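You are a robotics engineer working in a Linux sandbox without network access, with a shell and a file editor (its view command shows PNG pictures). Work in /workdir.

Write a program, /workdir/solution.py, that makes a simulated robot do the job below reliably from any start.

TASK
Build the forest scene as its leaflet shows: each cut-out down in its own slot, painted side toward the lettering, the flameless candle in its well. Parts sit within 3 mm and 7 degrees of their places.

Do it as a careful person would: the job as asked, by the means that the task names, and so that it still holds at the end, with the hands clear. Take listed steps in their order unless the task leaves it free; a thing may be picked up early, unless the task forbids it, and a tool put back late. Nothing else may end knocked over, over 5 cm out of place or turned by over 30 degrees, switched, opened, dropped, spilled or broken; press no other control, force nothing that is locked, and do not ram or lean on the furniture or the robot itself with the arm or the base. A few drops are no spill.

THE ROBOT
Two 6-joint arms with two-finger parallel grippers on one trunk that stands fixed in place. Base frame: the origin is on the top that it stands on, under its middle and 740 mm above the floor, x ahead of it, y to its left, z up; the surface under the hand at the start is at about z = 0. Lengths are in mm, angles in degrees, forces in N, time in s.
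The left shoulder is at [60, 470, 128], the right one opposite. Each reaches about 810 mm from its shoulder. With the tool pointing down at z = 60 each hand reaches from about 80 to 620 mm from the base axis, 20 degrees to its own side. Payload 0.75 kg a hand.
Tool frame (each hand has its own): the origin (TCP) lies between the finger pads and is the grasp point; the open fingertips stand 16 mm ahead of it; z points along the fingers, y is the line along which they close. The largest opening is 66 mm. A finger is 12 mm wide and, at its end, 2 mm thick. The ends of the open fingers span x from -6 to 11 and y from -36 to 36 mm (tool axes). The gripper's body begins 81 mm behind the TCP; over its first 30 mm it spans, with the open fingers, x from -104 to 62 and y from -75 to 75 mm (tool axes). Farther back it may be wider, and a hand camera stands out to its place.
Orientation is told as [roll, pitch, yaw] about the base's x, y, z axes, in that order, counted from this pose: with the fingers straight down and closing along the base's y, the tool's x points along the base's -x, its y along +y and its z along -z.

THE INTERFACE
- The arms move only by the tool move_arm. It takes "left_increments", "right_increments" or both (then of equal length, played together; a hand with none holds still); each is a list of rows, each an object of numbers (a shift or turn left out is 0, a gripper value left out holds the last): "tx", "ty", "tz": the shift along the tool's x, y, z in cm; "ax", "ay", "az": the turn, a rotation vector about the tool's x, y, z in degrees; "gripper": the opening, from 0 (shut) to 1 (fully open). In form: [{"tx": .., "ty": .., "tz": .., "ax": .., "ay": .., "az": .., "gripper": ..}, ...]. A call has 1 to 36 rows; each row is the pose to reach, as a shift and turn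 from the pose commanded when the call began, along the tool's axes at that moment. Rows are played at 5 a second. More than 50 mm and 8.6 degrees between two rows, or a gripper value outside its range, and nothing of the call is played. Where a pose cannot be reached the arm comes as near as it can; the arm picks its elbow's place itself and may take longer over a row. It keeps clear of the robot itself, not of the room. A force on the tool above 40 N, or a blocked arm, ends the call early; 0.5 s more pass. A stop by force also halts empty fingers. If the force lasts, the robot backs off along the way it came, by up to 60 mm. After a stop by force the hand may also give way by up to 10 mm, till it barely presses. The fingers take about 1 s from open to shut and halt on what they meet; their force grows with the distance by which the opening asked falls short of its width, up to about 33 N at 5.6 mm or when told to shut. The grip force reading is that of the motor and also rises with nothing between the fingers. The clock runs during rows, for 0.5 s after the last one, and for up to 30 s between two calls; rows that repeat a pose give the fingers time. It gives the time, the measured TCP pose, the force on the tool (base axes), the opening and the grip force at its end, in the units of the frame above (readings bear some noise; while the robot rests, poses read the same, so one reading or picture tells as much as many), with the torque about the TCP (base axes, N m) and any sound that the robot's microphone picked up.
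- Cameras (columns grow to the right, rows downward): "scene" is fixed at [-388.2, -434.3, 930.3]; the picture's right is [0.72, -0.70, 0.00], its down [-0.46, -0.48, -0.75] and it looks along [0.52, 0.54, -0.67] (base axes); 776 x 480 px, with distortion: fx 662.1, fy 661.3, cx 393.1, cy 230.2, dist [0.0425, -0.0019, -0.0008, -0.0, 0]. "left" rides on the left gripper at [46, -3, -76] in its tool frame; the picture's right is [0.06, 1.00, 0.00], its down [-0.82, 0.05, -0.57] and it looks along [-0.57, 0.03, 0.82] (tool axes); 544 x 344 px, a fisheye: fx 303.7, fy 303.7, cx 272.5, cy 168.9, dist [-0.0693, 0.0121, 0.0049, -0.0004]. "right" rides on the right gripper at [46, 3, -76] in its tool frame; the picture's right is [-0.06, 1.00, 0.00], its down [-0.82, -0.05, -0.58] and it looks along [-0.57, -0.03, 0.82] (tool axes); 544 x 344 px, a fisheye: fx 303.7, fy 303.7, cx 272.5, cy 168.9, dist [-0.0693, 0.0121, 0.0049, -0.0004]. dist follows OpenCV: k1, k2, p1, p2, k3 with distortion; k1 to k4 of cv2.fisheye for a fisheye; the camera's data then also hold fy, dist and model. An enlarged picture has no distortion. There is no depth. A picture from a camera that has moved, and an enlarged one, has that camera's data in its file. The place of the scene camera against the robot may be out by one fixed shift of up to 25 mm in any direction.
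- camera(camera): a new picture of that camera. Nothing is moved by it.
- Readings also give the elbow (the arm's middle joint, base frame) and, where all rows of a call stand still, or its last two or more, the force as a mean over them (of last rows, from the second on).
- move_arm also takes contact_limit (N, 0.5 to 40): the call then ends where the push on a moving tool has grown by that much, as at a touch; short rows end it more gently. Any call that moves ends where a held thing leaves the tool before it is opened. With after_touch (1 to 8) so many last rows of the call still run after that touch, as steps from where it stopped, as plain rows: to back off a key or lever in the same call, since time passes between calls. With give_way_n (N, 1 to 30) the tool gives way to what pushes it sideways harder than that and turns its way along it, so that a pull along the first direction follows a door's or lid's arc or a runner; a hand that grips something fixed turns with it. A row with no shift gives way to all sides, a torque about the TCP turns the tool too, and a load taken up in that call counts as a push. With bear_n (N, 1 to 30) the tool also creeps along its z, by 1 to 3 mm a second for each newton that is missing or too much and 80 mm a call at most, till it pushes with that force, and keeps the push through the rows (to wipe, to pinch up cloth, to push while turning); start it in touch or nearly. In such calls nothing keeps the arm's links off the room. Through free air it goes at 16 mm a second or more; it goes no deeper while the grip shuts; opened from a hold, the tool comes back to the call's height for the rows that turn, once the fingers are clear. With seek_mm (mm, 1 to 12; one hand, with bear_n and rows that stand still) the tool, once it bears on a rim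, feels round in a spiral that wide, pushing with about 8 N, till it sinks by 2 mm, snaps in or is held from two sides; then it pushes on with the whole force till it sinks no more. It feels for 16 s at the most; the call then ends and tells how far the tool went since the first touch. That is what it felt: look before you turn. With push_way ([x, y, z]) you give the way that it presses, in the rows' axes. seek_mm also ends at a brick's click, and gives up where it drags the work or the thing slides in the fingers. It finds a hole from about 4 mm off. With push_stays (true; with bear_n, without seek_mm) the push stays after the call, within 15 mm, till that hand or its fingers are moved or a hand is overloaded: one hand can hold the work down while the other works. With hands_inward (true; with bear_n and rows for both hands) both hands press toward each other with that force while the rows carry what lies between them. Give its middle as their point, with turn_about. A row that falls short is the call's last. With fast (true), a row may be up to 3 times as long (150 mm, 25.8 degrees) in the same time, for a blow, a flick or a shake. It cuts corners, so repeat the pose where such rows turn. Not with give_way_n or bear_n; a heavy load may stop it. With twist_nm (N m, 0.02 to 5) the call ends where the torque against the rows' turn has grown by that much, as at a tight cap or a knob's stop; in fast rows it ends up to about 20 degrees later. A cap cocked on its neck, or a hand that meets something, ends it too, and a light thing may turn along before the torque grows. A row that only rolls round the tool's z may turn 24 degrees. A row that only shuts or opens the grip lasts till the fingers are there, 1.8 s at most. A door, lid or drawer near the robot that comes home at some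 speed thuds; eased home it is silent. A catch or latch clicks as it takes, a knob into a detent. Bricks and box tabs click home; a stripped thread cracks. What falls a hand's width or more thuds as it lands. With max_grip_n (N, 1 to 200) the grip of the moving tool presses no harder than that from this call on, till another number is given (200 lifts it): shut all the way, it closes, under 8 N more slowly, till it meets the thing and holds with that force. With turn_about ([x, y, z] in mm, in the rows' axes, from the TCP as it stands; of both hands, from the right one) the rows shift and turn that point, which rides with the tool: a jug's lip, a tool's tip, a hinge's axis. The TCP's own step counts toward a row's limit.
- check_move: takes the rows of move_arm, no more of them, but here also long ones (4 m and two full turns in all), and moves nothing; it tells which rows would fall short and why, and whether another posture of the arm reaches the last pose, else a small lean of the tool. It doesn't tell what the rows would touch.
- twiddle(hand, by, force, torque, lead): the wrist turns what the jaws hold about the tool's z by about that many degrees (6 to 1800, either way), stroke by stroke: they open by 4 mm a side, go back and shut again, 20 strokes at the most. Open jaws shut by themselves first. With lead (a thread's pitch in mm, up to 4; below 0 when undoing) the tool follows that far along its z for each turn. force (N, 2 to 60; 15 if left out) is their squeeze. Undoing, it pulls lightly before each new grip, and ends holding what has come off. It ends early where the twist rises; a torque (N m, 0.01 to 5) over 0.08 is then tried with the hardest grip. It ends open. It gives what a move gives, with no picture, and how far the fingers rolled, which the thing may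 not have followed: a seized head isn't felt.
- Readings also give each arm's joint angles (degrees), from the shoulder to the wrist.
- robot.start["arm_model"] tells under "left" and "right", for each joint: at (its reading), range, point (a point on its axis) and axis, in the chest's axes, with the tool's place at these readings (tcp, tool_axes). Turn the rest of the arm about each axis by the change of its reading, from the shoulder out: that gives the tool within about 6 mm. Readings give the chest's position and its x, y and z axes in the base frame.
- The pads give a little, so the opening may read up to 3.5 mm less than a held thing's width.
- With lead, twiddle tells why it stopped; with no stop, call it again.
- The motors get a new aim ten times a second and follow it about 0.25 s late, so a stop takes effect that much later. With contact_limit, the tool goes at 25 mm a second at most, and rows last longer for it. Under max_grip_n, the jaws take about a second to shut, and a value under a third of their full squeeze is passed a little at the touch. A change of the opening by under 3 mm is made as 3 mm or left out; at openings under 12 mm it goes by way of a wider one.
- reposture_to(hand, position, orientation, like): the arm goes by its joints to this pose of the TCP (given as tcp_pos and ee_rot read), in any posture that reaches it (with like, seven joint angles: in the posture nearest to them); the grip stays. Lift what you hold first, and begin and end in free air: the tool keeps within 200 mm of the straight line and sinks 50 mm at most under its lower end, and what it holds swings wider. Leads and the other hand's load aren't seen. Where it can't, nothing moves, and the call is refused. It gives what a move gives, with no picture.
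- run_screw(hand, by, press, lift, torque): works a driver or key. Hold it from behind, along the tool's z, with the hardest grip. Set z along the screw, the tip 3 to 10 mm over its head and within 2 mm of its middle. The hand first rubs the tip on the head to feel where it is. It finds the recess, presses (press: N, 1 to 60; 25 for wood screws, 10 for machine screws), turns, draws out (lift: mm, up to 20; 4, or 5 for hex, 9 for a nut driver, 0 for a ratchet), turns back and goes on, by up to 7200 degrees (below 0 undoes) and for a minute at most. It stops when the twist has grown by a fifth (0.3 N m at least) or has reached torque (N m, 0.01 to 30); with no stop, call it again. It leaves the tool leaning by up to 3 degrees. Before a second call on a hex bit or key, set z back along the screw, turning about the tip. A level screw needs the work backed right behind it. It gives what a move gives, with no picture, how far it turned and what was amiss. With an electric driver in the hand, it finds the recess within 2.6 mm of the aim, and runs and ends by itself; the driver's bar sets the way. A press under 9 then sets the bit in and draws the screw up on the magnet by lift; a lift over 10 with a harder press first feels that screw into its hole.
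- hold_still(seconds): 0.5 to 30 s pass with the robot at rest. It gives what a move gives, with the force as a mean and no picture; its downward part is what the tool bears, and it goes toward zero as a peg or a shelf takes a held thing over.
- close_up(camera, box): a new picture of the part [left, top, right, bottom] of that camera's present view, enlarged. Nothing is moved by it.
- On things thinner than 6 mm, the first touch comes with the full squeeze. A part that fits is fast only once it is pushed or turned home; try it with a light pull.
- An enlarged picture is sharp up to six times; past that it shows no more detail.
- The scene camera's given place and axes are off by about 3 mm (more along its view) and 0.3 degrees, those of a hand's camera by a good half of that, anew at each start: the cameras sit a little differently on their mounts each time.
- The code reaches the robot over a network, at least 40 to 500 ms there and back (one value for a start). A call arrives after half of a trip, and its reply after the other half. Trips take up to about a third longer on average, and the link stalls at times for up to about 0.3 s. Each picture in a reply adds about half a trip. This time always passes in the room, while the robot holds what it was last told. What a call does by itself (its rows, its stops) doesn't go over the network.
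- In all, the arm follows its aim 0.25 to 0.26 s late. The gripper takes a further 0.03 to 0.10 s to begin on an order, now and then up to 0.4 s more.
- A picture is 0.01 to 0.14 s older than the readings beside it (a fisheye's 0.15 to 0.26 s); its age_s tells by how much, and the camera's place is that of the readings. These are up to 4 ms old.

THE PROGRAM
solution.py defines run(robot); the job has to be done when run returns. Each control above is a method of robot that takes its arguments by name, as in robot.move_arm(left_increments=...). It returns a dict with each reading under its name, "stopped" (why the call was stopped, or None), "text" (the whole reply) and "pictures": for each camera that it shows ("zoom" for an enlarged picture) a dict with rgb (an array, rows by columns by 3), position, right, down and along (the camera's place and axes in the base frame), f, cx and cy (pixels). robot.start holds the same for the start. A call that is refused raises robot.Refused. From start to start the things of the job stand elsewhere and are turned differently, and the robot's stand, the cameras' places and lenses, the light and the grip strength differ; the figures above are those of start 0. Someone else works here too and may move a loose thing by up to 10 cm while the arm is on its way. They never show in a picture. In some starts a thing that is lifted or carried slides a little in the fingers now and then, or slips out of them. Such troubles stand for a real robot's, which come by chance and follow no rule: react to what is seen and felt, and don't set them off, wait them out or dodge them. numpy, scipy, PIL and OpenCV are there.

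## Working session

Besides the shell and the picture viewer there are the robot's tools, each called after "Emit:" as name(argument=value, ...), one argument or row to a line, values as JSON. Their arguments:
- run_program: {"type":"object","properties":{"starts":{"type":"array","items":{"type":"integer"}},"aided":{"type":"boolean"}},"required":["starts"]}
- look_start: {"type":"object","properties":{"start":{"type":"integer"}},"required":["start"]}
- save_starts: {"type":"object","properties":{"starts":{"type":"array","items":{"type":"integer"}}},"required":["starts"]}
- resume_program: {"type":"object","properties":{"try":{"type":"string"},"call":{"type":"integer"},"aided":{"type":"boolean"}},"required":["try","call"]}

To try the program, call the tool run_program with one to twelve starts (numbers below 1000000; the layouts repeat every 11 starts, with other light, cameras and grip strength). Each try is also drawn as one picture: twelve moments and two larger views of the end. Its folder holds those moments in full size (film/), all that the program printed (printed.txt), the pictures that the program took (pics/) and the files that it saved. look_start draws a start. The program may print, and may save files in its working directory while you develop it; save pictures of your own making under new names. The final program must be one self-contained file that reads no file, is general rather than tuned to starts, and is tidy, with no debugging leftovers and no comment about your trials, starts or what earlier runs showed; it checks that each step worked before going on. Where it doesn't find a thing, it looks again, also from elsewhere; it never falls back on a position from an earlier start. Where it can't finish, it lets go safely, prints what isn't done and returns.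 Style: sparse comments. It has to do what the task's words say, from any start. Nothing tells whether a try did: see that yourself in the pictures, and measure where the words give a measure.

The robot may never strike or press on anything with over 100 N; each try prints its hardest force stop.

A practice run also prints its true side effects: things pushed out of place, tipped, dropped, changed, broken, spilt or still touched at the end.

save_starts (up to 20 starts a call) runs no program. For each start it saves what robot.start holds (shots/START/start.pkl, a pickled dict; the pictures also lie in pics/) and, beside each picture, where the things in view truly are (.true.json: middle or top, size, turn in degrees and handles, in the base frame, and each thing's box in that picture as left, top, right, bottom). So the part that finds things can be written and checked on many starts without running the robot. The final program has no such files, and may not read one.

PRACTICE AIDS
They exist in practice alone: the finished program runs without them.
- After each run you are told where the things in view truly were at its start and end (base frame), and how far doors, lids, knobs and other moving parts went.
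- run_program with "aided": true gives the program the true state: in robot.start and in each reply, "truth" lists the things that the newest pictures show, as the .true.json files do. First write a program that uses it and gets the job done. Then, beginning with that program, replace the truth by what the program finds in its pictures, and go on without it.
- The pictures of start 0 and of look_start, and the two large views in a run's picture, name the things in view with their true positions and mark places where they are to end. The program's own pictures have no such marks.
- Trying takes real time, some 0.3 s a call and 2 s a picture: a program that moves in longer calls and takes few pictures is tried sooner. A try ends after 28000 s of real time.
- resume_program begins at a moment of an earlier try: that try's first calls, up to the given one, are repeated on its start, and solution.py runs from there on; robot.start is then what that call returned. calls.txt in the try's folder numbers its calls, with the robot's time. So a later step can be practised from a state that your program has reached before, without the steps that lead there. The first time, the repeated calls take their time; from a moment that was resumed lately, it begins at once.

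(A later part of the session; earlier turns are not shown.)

```bash
cd /workdir; ls -la . src dev runs; cat src/a_geometry.py
```

```text
.:
total 40
drwxr-xr-x  8 agent agent 4096 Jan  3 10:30 .
drwxr-xr-x 22 root  root  4096 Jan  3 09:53 ..
drwxr-xr-x  2 agent agent 4096 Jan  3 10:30 dev
drwxr-xr-x  2 agent agent 4096 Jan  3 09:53 pics
drwxr-xr-x  8 agent agent 4096 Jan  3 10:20 runs
drwxr-xr-x 22 agent agent 4096 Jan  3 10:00 shots
-rw-r--r--  1 agent agent 7851 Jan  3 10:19 solution.py
drwxr-xr-x  2 agent agent 4096 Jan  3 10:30 src
drwxr-xr-x  3 agent agent 4096 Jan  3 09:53 start0

dev:
total 36
drwxr-xr-x 2 agent agent 4096 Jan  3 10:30 .
drwxr-xr-x 8 agent agent 4096 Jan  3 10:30 ..
-rw-r--r-- 1 agent agent 7501 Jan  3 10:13 capture.py
-rw-r--r-- 1 agent agent 3048 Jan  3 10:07 common.py
-rw-r--r-- 1 agent agent 4095 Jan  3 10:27 geo.py
-rw-r--r-- 1 agent agent 1043 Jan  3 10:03 kin.py
-rw-r--r-- 1 agent agent 1114 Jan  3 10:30 lib.py
-rw-r--r-- 1 agent agent  660 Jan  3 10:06 view.py

runs:
total 32
drwxr-xr-x 8 agent agent 4096 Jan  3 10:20 .
drwxr-xr-x 8 agent agent 4096 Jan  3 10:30 ..
drwxr-xr-x 4 agent agent 4096 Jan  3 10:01 002_start4
drwxr-xr-x 4 agent agent 4096 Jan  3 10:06 003_start4
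drwxr-xr-x 4 agent agent 4096 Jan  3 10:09 004_start4
drwxr-xr-x 4 agent agent 4096 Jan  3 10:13 005_start4
drwxr-xr-x 4 agent agent 4096 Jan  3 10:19 006_start4
drwxr-xr-x 4 agent agent 4096 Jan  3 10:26 007_start4

src:
total 32
drwxr-xr-x 2 agent agent  4096 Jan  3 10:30 .
drwxr-xr-x 8 agent agent  4096 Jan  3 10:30 ..
-rw-r--r-- 1 agent agent 10377 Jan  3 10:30 a_geometry.py
-rw-r--r-- 1 agent agent  8860 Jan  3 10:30 b_vision.py
"""Builds the forest scene: six cut-outs into their slots and the candle into its well.

Units are mm and degrees. Poses are 4x4 matrices in the robot's base frame.
"""
import cv2
import numpy as np
from scipy.optimize import least_squares
from scipy.spatial.transform import Rotation

inv, norm = np.linalg.inv, np.linalg.norm


class Trouble(Exception):
    """A step did not work."""


# ---------------------------------------------------------------- poses

def pose(R, p=(0, 0, 0)):
    T = np.eye(4)
    T[:3, :3], T[:3, 3] = R, p
    return T


def shift(x, y, z):
    return pose(np.eye(3), (x, y, z))


def turn(axis, degrees):
    c, s = np.cos(np.radians(degrees)), np.sin(np.radians(degrees))
    i, j = {"x": (1, 2), "y": (2, 0), "z": (0, 1)}[axis]
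    T = np.eye(4)
    T[i, i], T[i, j], T[j, i], T[j, j] = c, -s, s, c
    return T


def twist(v):
    return pose(Rotation.from_rotvec(v[3:], degrees=True).as_matrix(), v[:3])


def untwist(T):
    return np.r_[T[:3, 3], Rotation.from_matrix(T[:3, :3]).as_rotvec(degrees=True)]


def apply(T, P):
    return np.asarray(P, float) @ T[:3, :3].T + T[:3, 3]


def unit(v):
    return v / (norm(v, axis=-1, keepdims=True) + 1e-12)


def yaw_of(T):
    return np.degrees(np.arctan2(T[1, 0], T[0, 0]))


def tilt_of(T):
    return np.degrees(np.arccos(np.clip(T[2, 2], -1, 1)))


def level(T, z):
    return shift(T[0, 3], T[1, 3], z) @ turn("z", yaw_of(T))


def between(A, B, t):
    return A @ twist(untwist(inv(A) @ B) * t)


# ---------------------------------------------------------------- shapes

class Prism:
    """A polygon drawn out from low to high along one axis."""

    def __init__(self, outline, axis, low, high):
        self.outline = np.array(outline, float)
        self.axis, self.low, self.high = axis, low, high
        self.plane = [k for k in range(3) if k != axis]
        self.box = np.array([self.lift(self.outline.min(0), low), self.lift(self.outline.max(0), high)])
        self.origin = self.outline.min(0) - 20
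        w, h = ((self.outline.max(0) + 20 - self.origin) * 4).astype(int)
        mask = np.zeros((h + 1, w + 1), np.uint8)
        cv2.fillPoly(mask, [np.round((self.outline - self.origin) * 4).astype(np.int32)], 1)
        self.field = (cv2.distanceTransform(1 - mask, cv2.DIST_L2, 5) - cv2.distanceTransform(mask, cv2.DIST_L2, 5)) / 4

    def lift(self, flat, height):
        return np.insert(np.asarray(flat, float), self.axis, height, axis=-1)

    def flat_distance(self, flat):
        u = (flat - self.origin) * 4
        c = np.clip(u, 0, np.array(self.field.shape[::-1]) - 1)
        k = np.round(c).astype(int)
        return self.field[k[..., 1], k[..., 0]] + norm(u - c, axis=-1) / 4

    def distance(self, P):
        a = self.flat_distance(P[..., self.plane])
        b = np.maximum(self.low - P[..., self.axis], P[..., self.axis] - self.high)
        return np.hypot(np.maximum(a, 0), np.maximum(b, 0)) + np.minimum(np.maximum(a, b), 0)

    def hides(self, eye, P, margin):
        ray = eye - P + 1e-9
        a, b = (self.box[0] - margin - P) / ray, (self.box[1] + margin - P) / ray
        near, far = np.minimum(a, b).max(1).clip(0, 1), np.maximum(a, b).min(1).clip(0, 1)
        hit = far > near
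        t = near[hit, None] + (far - near)[hit, None] * np.linspace(0.01, 0.99, 32)
        hit[hit] = (self.distance(P[hit, None] + ray[hit, None] * t[..., None]) < margin).any(1)
        return hit

    def points(self, step):
        """Points all over its surface."""
        rim = np.vstack([spaced(a, b, step) for a, b in sides(self.outline)] + [self.outline])
        lo, hi = self.outline.min(0), self.outline.max(0)
        grid = np.mgrid[lo[0]:hi[0]:2 * step, lo[1]:hi[1]:2 * step].reshape(2, -1).T
        grid = grid[self.flat_distance(grid) < 0]
        heights = np.linspace(self.low, self.high, int((self.high - self.low) / (2 * step)) + 2)
        return np.vstack([self.lift(rim, h) for h in heights] + [self.lift(grid, h) for h in (self.low, self.high)])


def sides(outline):
    outline = np.asarray(outline, float)
    return list(zip(outline, np.roll(outline, -1, 0)))


def spaced(a, b, step):
    n = max(1, round(norm(b - a) / step))
    return a + (b - a) * ((np.arange(n) + 0.5) / n)[:, None]


def rectangle(x, y, half_x, half_y):
    return [(x - half_x, y - half_y), (x + half_x, y - half_y), (x + half_x, y + half_y), (x - half_x, y + half_y)]


def circle(x, y, radius, corners=24, phase=0.0):
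    a = (np.arange(corners) + phase) * 2 * np.pi / corners
    return np.c_[x + radius * np.cos(a), y + radius * np.sin(a)]


class Edges:
    """Points on a thing's edges, with the normals of the faces that meet there and the side that is darker."""

    def __init__(self, rows=()):
        self.rows = list(rows)

    def add(self, a, b, faces, step=2.0, weight=1.0, dark=(0, 0, 0)):
        a, b = np.asarray(a, float), np.asarray(b, float)
        points = spaced(a, b, step)
        for p in points:
            self.rows.append(np.r_[p, unit(b - a), faces[0], faces[1], dark, weight * norm(b - a) / len(points)])
        return self

    def table(self, T=np.eye(4)):
        table = np.array(self.rows)
        table[:, 3:15] = (table[:, 3:15].reshape(-1, 4, 3) @ T[:3, :3].T).reshape(-1, 12)
        table[:, :3] = apply(T, table[:, :3])
        return table


class Model:
    """A rigid thing: its edges, and the solids (prism, pose) that it is made of."""

    def __init__(self, edges, solids):
        self.edges, self.solids = edges, solids

    def at(self, T):
        return [(prism, T @ S) for prism, S in self.solids]

    def plus(self, other, T, weight=1.0):
        moved = Edges(other.edges).table(T)
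        moved[:, 15] *= weight
        return Model(np.vstack([self.edges, moved]), self.solids + other.at(T))


def outward(a, b):
    return unit(np.array([b[1] - a[1], a[0] - b[0]]))


def plate(outline):
    """A cut-out: x to the right as seen from the painted side, y into it, z up from the foot of its tab."""
    prism, edges = Prism(outline, 1, -THICK / 2, THICK / 2), Edges()
    rim = sides(outline)
    for (a, b), (_, c) in zip(rim, rim[1:] + rim[:1]):
        n, m = prism.lift(outward(a, b), 0), prism.lift(outward(b, c), 0)
        for y in (-THICK / 2, THICK / 2):
            edges.add(prism.lift(a, y), prism.lift(b, y), (n, (0, np.sign(y), 0)))
        if n @ m < 0.95:
            edges.add(prism.lift(b, -2.2), prism.lift(b, 2.2), (n, m), step=1.1, weight=2)
    return Model(edges.table(), [(prism, np.eye(4))])


def board(half_x, half_y, height, holes, hole_weight=1.0):
    """A block with chamfered holes; its frame lies in the middle of its top."""
    outline, up, edges = rectangle(0, 0, half_x, half_y), np.array([0, 0, 1.0]), Edges()
    for a, b in sides(outline):
        edges.add(np.r_[a, 0], np.r_[b, 0], (up, up), step=2.5)
    for hole in holes:
        for a, b in sides(hole):
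            n = np.r_[outward(a, b), 0]
            slope = unit(up - n)
            edges.add(np.r_[a, -CHAMFER], np.r_[b, -CHAMFER], (slope, slope), weight=hole_weight, dark=-n)
            edges.add(np.r_[a, 0] + CHAMFER * n, np.r_[b, 0] + CHAMFER * n, (up, up), 4, 0.3 * hole_weight)
    return Model(edges.table(), [(Prism(outline, 2, -height, -CHAMFER - 0.3), np.eye(4))])


# ---------------------------------------------------------------- the kit

THICK, TAB_DEPTH, CHAMFER = 6.0, 12.0, 1.0
BASE_TOP, RACK_TOP, RACK_FLOOR = 30.0, 17.0, 6.0
FIR_HALF = [(15, 0), (15, 18), (4, 18), (4, 24), (25, 22), (10, 41), (20, 39), (8, 57.5), (15, 56), (5.5, 74),
            (10.5, 73), (4, 91), (6, 89.5)]
OUTLINES = {
    "mountain": [(-60, 0), (60, 0), (60, 14), (72, 14), (72, 86), (58, 110), (48, 102), (26, 142), (6, 114), (-4, 120),
                 (-16, 108), (-38, 130), (-56, 102), (-72, 90), (-72, 14), (-60, 14)],
    "forest": [(-45, 0), (45, 0), (45, 14), (54, 14), (54, 44), (46.3, 44), (43.2, 50), (47, 48), (39, 74), (31, 48),
               (34.8, 50), (31.9, 44), (29.4, 44), (23.2, 60.9), (27, 59), (19, 96), (11, 59), (14.8, 60.9), (8.6, 44),
               (7.6, 44), (3.1, 53.9), (7, 51.9), (-1, 82), (-9, 51.9), (-5.1, 53.9), (-9.7, 44), (-16.7, 64.6),
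               (-13, 62.7), (-21, 104), (-29, 62.7), (-25.2, 64.6), (-31.6, 46), (-35.7, 56.5), (-32, 54.6), (-40, 88),
               (-48, 54.6), (-44.3, 56.5), (-49.5, 44), (-54, 44), (-54, 14), (-45, 14)],
    "fir": FIR_HALF + [(0, 106)] + [(-x, z) for x, z in FIR_HALF[::-1]],
    "cabin": [(-30, 0), (30, 0), (30, 18), (27, 18), (27, 44.6), (33, 44), (20, 58), (20, 71), (12, 71), (12, 66.5),
              (0, 78), (-33, 44), (-27, 44.6), (-27, 18), (-30, 18)],
    "moose": [(-27, 0), (27, 0), (27, 18), (10, 18), (11, 36), (16, 43), (19, 38), (21, 44), (29, 41), (32, 45),
              (24, 54), (28, 58), (31, 67), (26, 63), (24, 69), (20, 63), (16, 69), (14, 63), (9, 66), (11, 58),
              (14.5, 55), (4, 57), (-6, 53), (-21, 53), (-26, 47), (-24, 28), (-25, 18), (-27, 18)],
    "bear": [(-23, 0), (23, 0), (23, 14), (24, 14), (24, 26), (26, 35), (22, 44), (10, 48), (-3, 46), (-9, 48),
             (-16, 44), (-18, 47.5), (-21, 47.5), (-22, 42), (-30, 35), (-28, 31), (-17, 30), (-15, 24), (-16, 18),
             (-23, 18)],
}
ORDER = ["mountain", "candle", "forest", "fir", "cabin", "moose", "bear"]
PLACES = {"mountain": (0, 54), "candle": (58, 18), "forest": (-32, 18), "fir": (-62, -18), "cabin": (52, -18),
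          "moose": (-35, -54), "bear": (45, -54)}
RACKS = [{"mountain": (0, 85), "cabin": (-15, 0), "bear": (30, -85)},
         {"forest": (0, 85), "fir": (-30, 0), "moose": (20, -85)}]
HALF_TAB = {name: max(x for x, z in outline if z == 0) for name, outline in OUTLINES.items()}
PARTS = {name: plate(outline) for name, outline in OUTLINES.items()}


def slot(name, x, y):
    return rectangle(x, y, HALF_TAB[name] + 0.6, THICK / 2 + 0.35)


BASE = board(95, 70, BASE_TOP, [slot(name, *PLACES[name]) for name in OUTLINES]
             + [circle(*PLACES["candle"], 20.1, 16, 0.5)])
RACK_BOARDS = [board(71.6, 103.35, RACK_TOP, [slot(name, *xy) for name, xy in rack.items()], 0.3) for rack in RACKS]


def in_rack(name):
    """The number of a cut-out's rack, and its pose there."""
    k = next(k for k, rack in enumerate(RACKS) if name in rack)
    return k, shift(*RACKS[k][name], RACK_FLOOR - RACK_TOP)


def in_base(name):
    return shift(*PLACES[name], -TAB_DEPTH)
```

```bash
cd /workdir; cat src/b_vision.py; cat dev/lib.py dev/view.py dev/kin.py dev/common.py
```

```text
# ---------------------------------------------------------------- pictures

class View:
    """A picture and its camera. Pixels in the mask show the robot's own fingers."""

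    def __init__(self, picture, correction=np.eye(4)):
        self.data, self.rgb = picture, np.asarray(picture["rgb"])
        axes = Rotation.from_matrix(np.c_[picture["right"], picture["down"], picture["along"]]).as_matrix()
        self.T = correction @ pose(axes, picture["position"])
        self.size = np.array(self.rgb.shape[1::-1])
        self.mask = np.zeros(self.rgb.shape[:2], np.uint8)
        self.blurs = {}

    @property
    def eye(self):
        return self.T[:3, 3]

    def project(self, P):
        c = self.data
        x, y, z = np.moveaxis((np.asarray(P, float) - self.eye) @ self.T[:3, :3], -1, 0)
        if c.get("model") == "fisheye":
            r = np.hypot(x, y) + 1e-9
            t, k = np.arctan2(r, z), c["dist"]
            s = t * (1 + k[0] * t ** 2 + k[1] * t ** 4 + k[2] * t ** 6 + k[3] * t ** 8) / r
            u, v = x * s, y * s
        else:
            z = np.maximum(z, 1.0)
            u, v = x / z, y / z
            if "dist" in c:
                k, r2 = c["dist"], np.minimum(u * u + v * v, 1.5)
                s = 1 + k[0] * r2 + k[1] * r2 ** 2 + k[4] * r2 ** 3
                u, v = (u * s + 2 * k[2] * u * v + k[3] * (r2 + 2 * u * u),
                        v * s + 2 * k[3] * u * v + k[2] * (r2 + 2 * v * v))
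        return np.stack([c["cx"] - 0.5 + c["f"] * u, c["cy"] - 0.5 + c.get("fy", c["f"]) * v], -1)

    def shows(self, u, border=3):
        k = np.clip(np.round(u), 0, self.size - 1).astype(int)
        return ((u >= border) & (u < self.size - border)).all(-1) & (self.mask[k[..., 1], k[..., 0]] == 0)

    def sample(self, u, blur=0.7):
        if blur not in self.blurs:
            self.blurs[blur] = cv2.GaussianBlur(self.rgb.astype(np.float32), (0, 0), blur)
        return cv2.remap(self.blurs[blur], np.ascontiguousarray(u, np.float32), None, cv2.INTER_LINEAR,
                         borderMode=cv2.BORDER_REPLICATE)

    def cover(self, P):
        cv2.fillConvexPoly(self.mask, cv2.convexHull(self.project(P).clip(-4000, 4000).astype(np.int32)), 1)

    def flatten(self, T, half_x, half_y, step):
        """The plane z = 0 of T as seen from above, and where it is in view."""
        x, y = np.meshgrid(np.arange(-half_x, half_x + step / 2, step), np.arange(-half_y, half_y + step / 2, step))
        u = self.project(apply(T, np.stack([x, y, 0 * x], -1)))
        pixels = step * self.data["f"] / norm(T[:3, 3] - self.eye)
        return self.sample(u, 0.7 if pixels < 3 else 1.5), self.shows(u)


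def hidden(solids, eye, P, margin):
    out = np.zeros(len(P), bool)
    for prism, T in solids:
        back = inv(T)
        out |= prism.hides(apply(back, eye), apply(back, P), margin)
    return out


def seen_edges(view, model, T, blockers, margin=0.8):
    """The model's edge points in view: their rows, pixels, normals in the picture, and pixels per mm."""
    e = model.edges
    P = apply(T, e[:, :3])
    u = view.project(P)
    ray = unit(apply(inv(T), view.eye) - e[:, :3])
    ok = view.shows(u) & (np.maximum((ray * e[:, 6:9]).sum(1), (ray * e[:, 9:12]).sum(1)) > 0.02)
    ok &= np.abs((ray * e[:, 3:6]).sum(1)) < 0.97
    ok[ok] = ~hidden(model.at(T), view.eye, P[ok], -0.35)
    ok[ok] = ~hidden(blockers, view.eye, P[ok], margin)
    e, P, u = e[ok], P[ok], u[ok]
    slope = np.stack([view.project(P + 0.1 * T[:3, k]) - u for k in range(3)], -1) * 10
    along = unit(np.einsum("nij,nj->ni", slope, e[:, 3:6]))
    normal = np.c_[-along[:, 1], along[:, 0]]
    return e, u, normal, np.einsum("ni,nij->nj", normal, slope)


def find_edges(view, model, T, blockers, spread):
    """Looks across each edge point for the nearest steps in colour: how far off they are and how clear."""
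    e, u, normal, push = seen_edges(view, model, T, blockers)
    if not len(e):
        return None
    scale = norm(push, axis=1)
    sigma = np.hypot(spread, 0.45 / scale)
    step = np.maximum(0.5, sigma * scale / 5)
    offsets = np.arange(-17, 18) * step[:, None]
    line = u[:, None] + normal[:, None] * offsets[..., None]
    blur = 0.7 if np.median(step) < 1.2 else 1.5 if np.median(step) < 2.5 else 3.0
    aside = (np.c_[normal[:, 1], -normal[:, 0]] * np.clip(0.4 * scale, 1, 3)[:, None])[:, None]
    colour = sum(view.sample(line + k * aside, blur) for k in (-1, 0, 1)) / 3
    change = (colour[:, 2:] - colour[:, :-2]) * (max(blur, 1.1) / step)[:, None, None]
    size = norm(change, axis=2)
    a, b, c = size[:, :-2], size[:, 1:-1], size[:, 2:]
    place = offsets[:, 2:-2] + step[:, None] * np.clip(0.5 * (a - c) / (a - 2 * b + c - 1e-6), -1, 1)
    contrast = b / (5 + 0.075 * colour[:, 2:-2].mean(2))
    clear = contrast ** 3 / (1 + contrast ** 3) * (1 + 0.25 * np.log1p(contrast)) * ((b >= a) & (b > c))
    clear *= view.shows(line[:, 2:-2], 2)
    darker = np.sign((push * e[:, 12:15]).sum(1))
    clear[darker[:, None] * change[:, 1:-1].sum(2) > 0] = 0
    best = np.argsort(-clear * np.exp(-0.2 * (place / (sigma * scale)[:, None]) ** 2), 1)[:, :4]
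    place, clear = np.take_along_axis(place, best, 1) / scale[:, None], np.take_along_axis(clear, best, 1)
    push = push / scale[:, None]
    return np.c_[push, np.radians(np.cross(e[:, :3], push))], place, clear, sigma, e[:, 15]


class Fit:
    """A model's pose from its edges. share is the part of the visible edges that was found, length is theirs."""

    def __init__(self, model, T, views, blockers=(), loose=(5, 3), spreads=(3, 1.5, 0.7, 0.3, 0.15), start=None):
        loose = np.asarray(loose, float)
        prior = loose if loose.ndim == 2 else np.diag(np.repeat(loose, 6 // len(loose)) ** -2.0)
        self.T, self.info, self.share, self.length = T if start is None else start, prior, 0.0, 0.0
        for spread in spreads:
            found = [f for f in (find_edges(view, model, self.T, blockers, spread) for view in views) if f]
            if not found:
                return
            J, place, clear, sigma, length = (np.concatenate(part) for part in zip(*found))
            off, v = untwist(inv(T) @ self.T), np.zeros(6)
            for _ in range(8):
                like = clear * np.exp(-0.5 * ((place - (J @ v)[:, None]) / sigma[:, None]) ** 2)
                total = like.sum(1)
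                w = total / (total + 0.2) * length / 8 / sigma ** 2
                self.info = J.T @ (J * w[:, None]) + prior
                v = np.linalg.solve(self.info, J.T @ (w * (like * place).sum(1) / (total + 1e-9)) - prior @ off)
            self.T = self.T @ twist(v)
        near = np.abs(place - (J @ v)[:, None]) < 1.5 * sigma[:, None] + 0.15
        self.length = length.sum()
        self.share = (np.minimum((clear * near).max(1) / 0.6, 1) * length).sum() / self.length
        self.cov = inv(self.info)


def search(view, model, around, reach, yaws, step=2.0, count=1):
    """The best matches of a model's top edges in the plane of a pose, over shifts and turns."""
    e = model.edges[(np.abs(model.edges[:, 2]) <= CHAMFER + 0.1) & (np.abs(model.edges[:, 5]) < 0.1)]
    half = int(norm(e[:, :2], axis=1).max() / step) + 4
    span = [(int(r / step) + half) * step for r in np.broadcast_to(reach, 2)]
    image, ok = view.flatten(around, *span, step)
    image = np.log(image + 20)
    gx, gy = (cv2.Sobel(image, -1, *d, scale=1 / 8) for d in ((1, 0), (0, 1)))
    ok = cv2.erode(ok.astype(np.uint8), np.ones((3, 3)))
    gain = ok / ((gx * gx + gy * gy).sum(2) + 0.06 ** 2)
    size = np.sqrt(3 * gain)
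    field = np.dstack([(gx * gx - gy * gy).sum(2) * gain, 2 * (gx * gy).sum(2) * gain,
                       gx.mean(2) * size, gy.mean(2) * size]).astype(np.float32)
    field = cv2.GaussianBlur(field, (0, 0), 0.8) - cv2.GaussianBlur(field, (0, 0), 4)
    hits = []
    for yaw in yaws:
        t = Edges(e).table(turn("z", yaw))
        k = np.round(t[:, :2] / step).astype(int) + half
        pattern = np.zeros((2 * half + 1, 2 * half + 1, 4), np.float32)
        np.add.at(pattern, (k[:, 1], k[:, 0]),
                  np.c_[t[:, 4] ** 2 - t[:, 3] ** 2, -2 * t[:, 3] * t[:, 4], -t[:, 12:14]] * t[:, 15:])
        score = cv2.matchTemplate(field, pattern, cv2.TM_CCORR) / e[:, 15].sum()
        for _ in range(count):
            _, value, _, (i, j) = cv2.minMaxLoc(score)
            hits.append((value, (i + half) * step - span[0], (j + half) * step - span[1], yaw))
            cv2.circle(score, (i, j), int(20 / step), -1, -1)
    best = []
    for hit in sorted(hits, reverse=True):
        if len(best) < count and all(np.hypot(hit[1] - b[1], hit[2] - b[2]) > 15
                                     or abs((hit[3] - b[3] + 180) % 360 - 180) > 12 for b in best):
            best.append(hit)
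    return [around @ shift(x, y, 0) @ turn("z", yaw) for _, x, y, yaw in best]
import sys,glob,pickle,json,time
sys.path.insert(0,'/workdir/dev')
from view import sheet
for f in sorted(glob.glob('/workdir/src/[a-y]_*.py')): exec(compile(open(f).read(),f,'exec'))
np.set_printoptions(precision=2,suppress=True,linewidth=200)
def load(n): return pickle.load(open(glob.glob(f'/workdir/runs/{n}*/log.pkl')[0],'rb'))
def pic(log,i): return list(log[i][2]['pictures'].values())[0]
def start(s):
    st=pickle.load(open(f'/workdir/shots/{s}/start.pkl','rb')); th={}
    for c in ['scene','left','right']:
        for x in json.load(open(f'/workdir/shots/{s}/pics/000_{c}.true.json'))['things']: th[x['name']]=x
    return st,th
def show(T): return f'{T[:3,3]} rpy {Rotation.from_matrix(T[:3,:3]).as_euler("xyz",degrees=True)}'
def overlay(view,model,T,blockers=(),im=None,col=(0,255,0)):
    if im is None:
        im=view.rgb.copy(); 
        cs,_=cv2.findContours(view.mask,cv2.RETR_LIST,cv2.CHAIN_APPROX_SIMPLE); cv2.drawContours(im,cs,-1,(255,0,255),1)
    e,u,n,p=seen_edges(view,model,T,blockers)
    for x in u: cv2.circle(im,(int(x[0]*16),int(x[1]*16)),10,col,-1,cv2.LINE_AA,4)
    return im
import numpy as np, cv2
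def sheet(ims,fn,cols=3,labels=None,scale=1.0):
    ims=[np.ascontiguousarray(i) for i in ims]
    if scale!=1: ims=[cv2.resize(i,None,fx=scale,fy=scale,interpolation=cv2.INTER_AREA if scale<1 else cv2.INTER_CUBIC) for i in ims]
    H=max(i.shape[0] for i in ims); W=max(i.shape[1] for i in ims)
    rows=-(-len(ims)//cols); out=np.zeros((rows*H,cols*W,3),np.uint8)
    for k,i in enumerate(ims):
        if i.ndim==2: i=np.dstack([i]*3)
        y,x=k//cols*H,k%cols*W; out[y:y+i.shape[0],x:x+i.shape[1]]=i
        if labels is not None: cv2.putText(out,str(labels[k]),(x+4,y+16),0,0.55,(0,255,255),2)
    cv2.imwrite(fn,out[:,:,::-1])
import numpy as np
from scipy.spatial.transform import Rotation as Rot
def Rz(a): c,s=np.cos(a),np.sin(a); return np.array([[c,-s,0],[s,c,0],[0,0,1.]])
def Ry(a): c,s=np.cos(a),np.sin(a); return np.array([[c,0,s],[0,1.,0],[-s,0,c]])
def fk(q,h):
    s=-1 if h=='left' else 1
    q=np.radians(q)
    p=np.array([60,-470.*s,128]); R=Rz(s*q[0]); ax=[s*R[:,2]]; pt=[p]
    ax.append(R[:,1]); pt.append(p); R=R@Ry(q[1]); p=p+R@[60,0,300]
    ax.append(R[:,1]); pt.append(p); R=R@Ry(q[2]); p=p+R@[0,0,300]
    ax.append(s*R[:,2]); pt.append(p); R=R@Rz(s*q[3])
    ax.append(R[:,1]); pt.append(p); R=R@Ry(q[4])
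    ax.append(s*R[:,2]); pt.append(p); R=R@Rz(s*q[5]); p=p+R@[0,0,200]
    J=np.array([np.r_[np.cross(a,p-o),a] for a,o in zip(ax,pt)]).T
    return p,R,J
def ik(p,R,h,q0):
    q=np.array(q0,float)
    for i in range(30):
        p1,R1,J=fk(q,h)
        e=np.r_[p-p1,Rot.from_matrix(R@R1.T).as_rotvec()]
        d=np.degrees(np.linalg.solve(J,e)); d*=min(1,20/max(abs(d).max(),1e-9)); q+=d
        if abs(d).max()<1e-5: break
    return q
import numpy as np, pickle, cv2, time
from scipy.spatial.transform import Rotation as Rot
R0=np.diag([-1.,1.,-1.])
def rot_of(rpy): return Rot.from_euler('xyz',rpy,degrees=True).as_matrix()@R0
def pose(r,h): return np.array(r[h+'_tcp_pos'],float), rot_of(r[h+'_ee_rot'])
class Rec:
    def __init__(s,robot):
        s.r=robot; s.last=dict(robot.start); s.log=[('start',{},robot.start)]; s.Refused=robot.Refused
    def __getattr__(s,n):
        f=getattr(s.r,n)
        def g(**k):
            o=f(**k); s.log.append((n,k,o))
            if 'left_tcp_pos' in o or 'right_tcp_pos' in o: s.last.update(o)
            return o
        return g
    def save(s): pickle.dump(s.log,open('log.pkl','wb'))
def rows_to(p0,Ra,p1,Rb,grip=None,step=40,astep=8):
    d=Ra.T@(np.array(p1)-p0); w=Rot.from_matrix(Ra.T@Rb).as_rotvec(degrees=True)
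    n=int(max(1,np.ceil(np.linalg.norm(d)/step),np.ceil(np.linalg.norm(w)/astep)))
    rows=[]
    for i in range(1,n+1):
        t=i/n
        r=dict(tx=d[0]*t/10,ty=d[1]*t/10,tz=d[2]*t/10,ax=w[0]*t,ay=w[1]*t,az=w[2]*t)
        if grip is not None: r['gripper']=grip
        rows.append({k:float(v) for k,v in r.items()})
    return rows
def goto(R,h,p,rpy,grip=None,**k):
    p0,Ra=pose(R.last,h)
    rows=rows_to(p0,Ra,p,rot_of(rpy),grip)
    rows+= [rows[-1]]
    o=R.move_arm(**{h+'_increments':rows},**k)
    print(h,p,rpy,'->',o[h+'_tcp_pos'],o[h+'_ee_rot'],o[h+'_joint angles'],o['stopped'],o['time_s'])
    return o
class Arm:
    def __init__(s,R,h): s.R=R; s.h=h; s.p,s.M=pose(R.last,h)
    def rep(s,p,rpy):
        o=s.R.reposture_to(hand=s.h,position=list(map(float,p)),orientation=list(map(float,rpy)))
        s.p,s.M=np.array(p,float),rot_of(rpy); o['cmd']=(s.p.copy(),s.M.copy()); s.show(o); return o
    def go(s,p,rpy=None,grip=None,hold=0,step=40,astep=8,**k):
        M=s.M if rpy is None else (rot_of(rpy) if np.ndim(rpy)==1 else rpy)
        rows=rows_to(s.p,s.M,p,M,grip,step,astep); rows+=[rows[-1]]*hold
        o=s.R.move_arm(**{s.h+'_increments':rows},**k)
        s.p,s.M=np.array(p,float),M; o['cmd']=(s.p.copy(),s.M.copy()); s.show(o); return o
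    def show(s,o):
        h=s.h; print(len(s.R.log)-1,h,np.round(s.p,1),'->',o[h+'_tcp_pos'],o[h+'_ee_rot'],o[h+'_ft_force'],o[h+'_width'],o['stopped'],o['time_s'])
def project(c,P):
    P=np.atleast_2d(P)-c['position']; x=P@c['right']; y=P@c['down']; z=P@c['along']
    if c.get('model')=='fisheye':
        r=np.hypot(x,y)+1e-12; t=np.arctan2(r,z); k=c['dist']
        s=t*(1+k[0]*t**2+k[1]*t**4+k[2]*t**6+k[3]*t**8)/r; u,v=x*s,y*s
    else:
        u,v=x/z,y/z
        if 'dist' in c:
            k=c['dist']; r2=u*u+v*v; s=1+k[0]*r2+k[1]*r2*r2+k[4]*r2**3
            u,v=u*s+2*k[2]*u*v+k[3]*(r2+2*u*u), v*s+k[2]*(r2+2*v*v)+2*k[3]*u*v
    return np.c_[c['cx']+c['f']*u,c['cy']+c.get('fy',c['f'])*v]
def box_at(c,P,rad,mn=0):
    u=project(c,P)[0]; r=max(mn,rad*c['f']/np.linalg.norm(np.array(P)-c['position']))
    H,W=c['rgb'].shape[:2]
    return [float(max(0,u[0]-r)),float(max(0,u[1]-r)),float(min(W,u[0]+r)),float(min(H,u[1]+r))]
```

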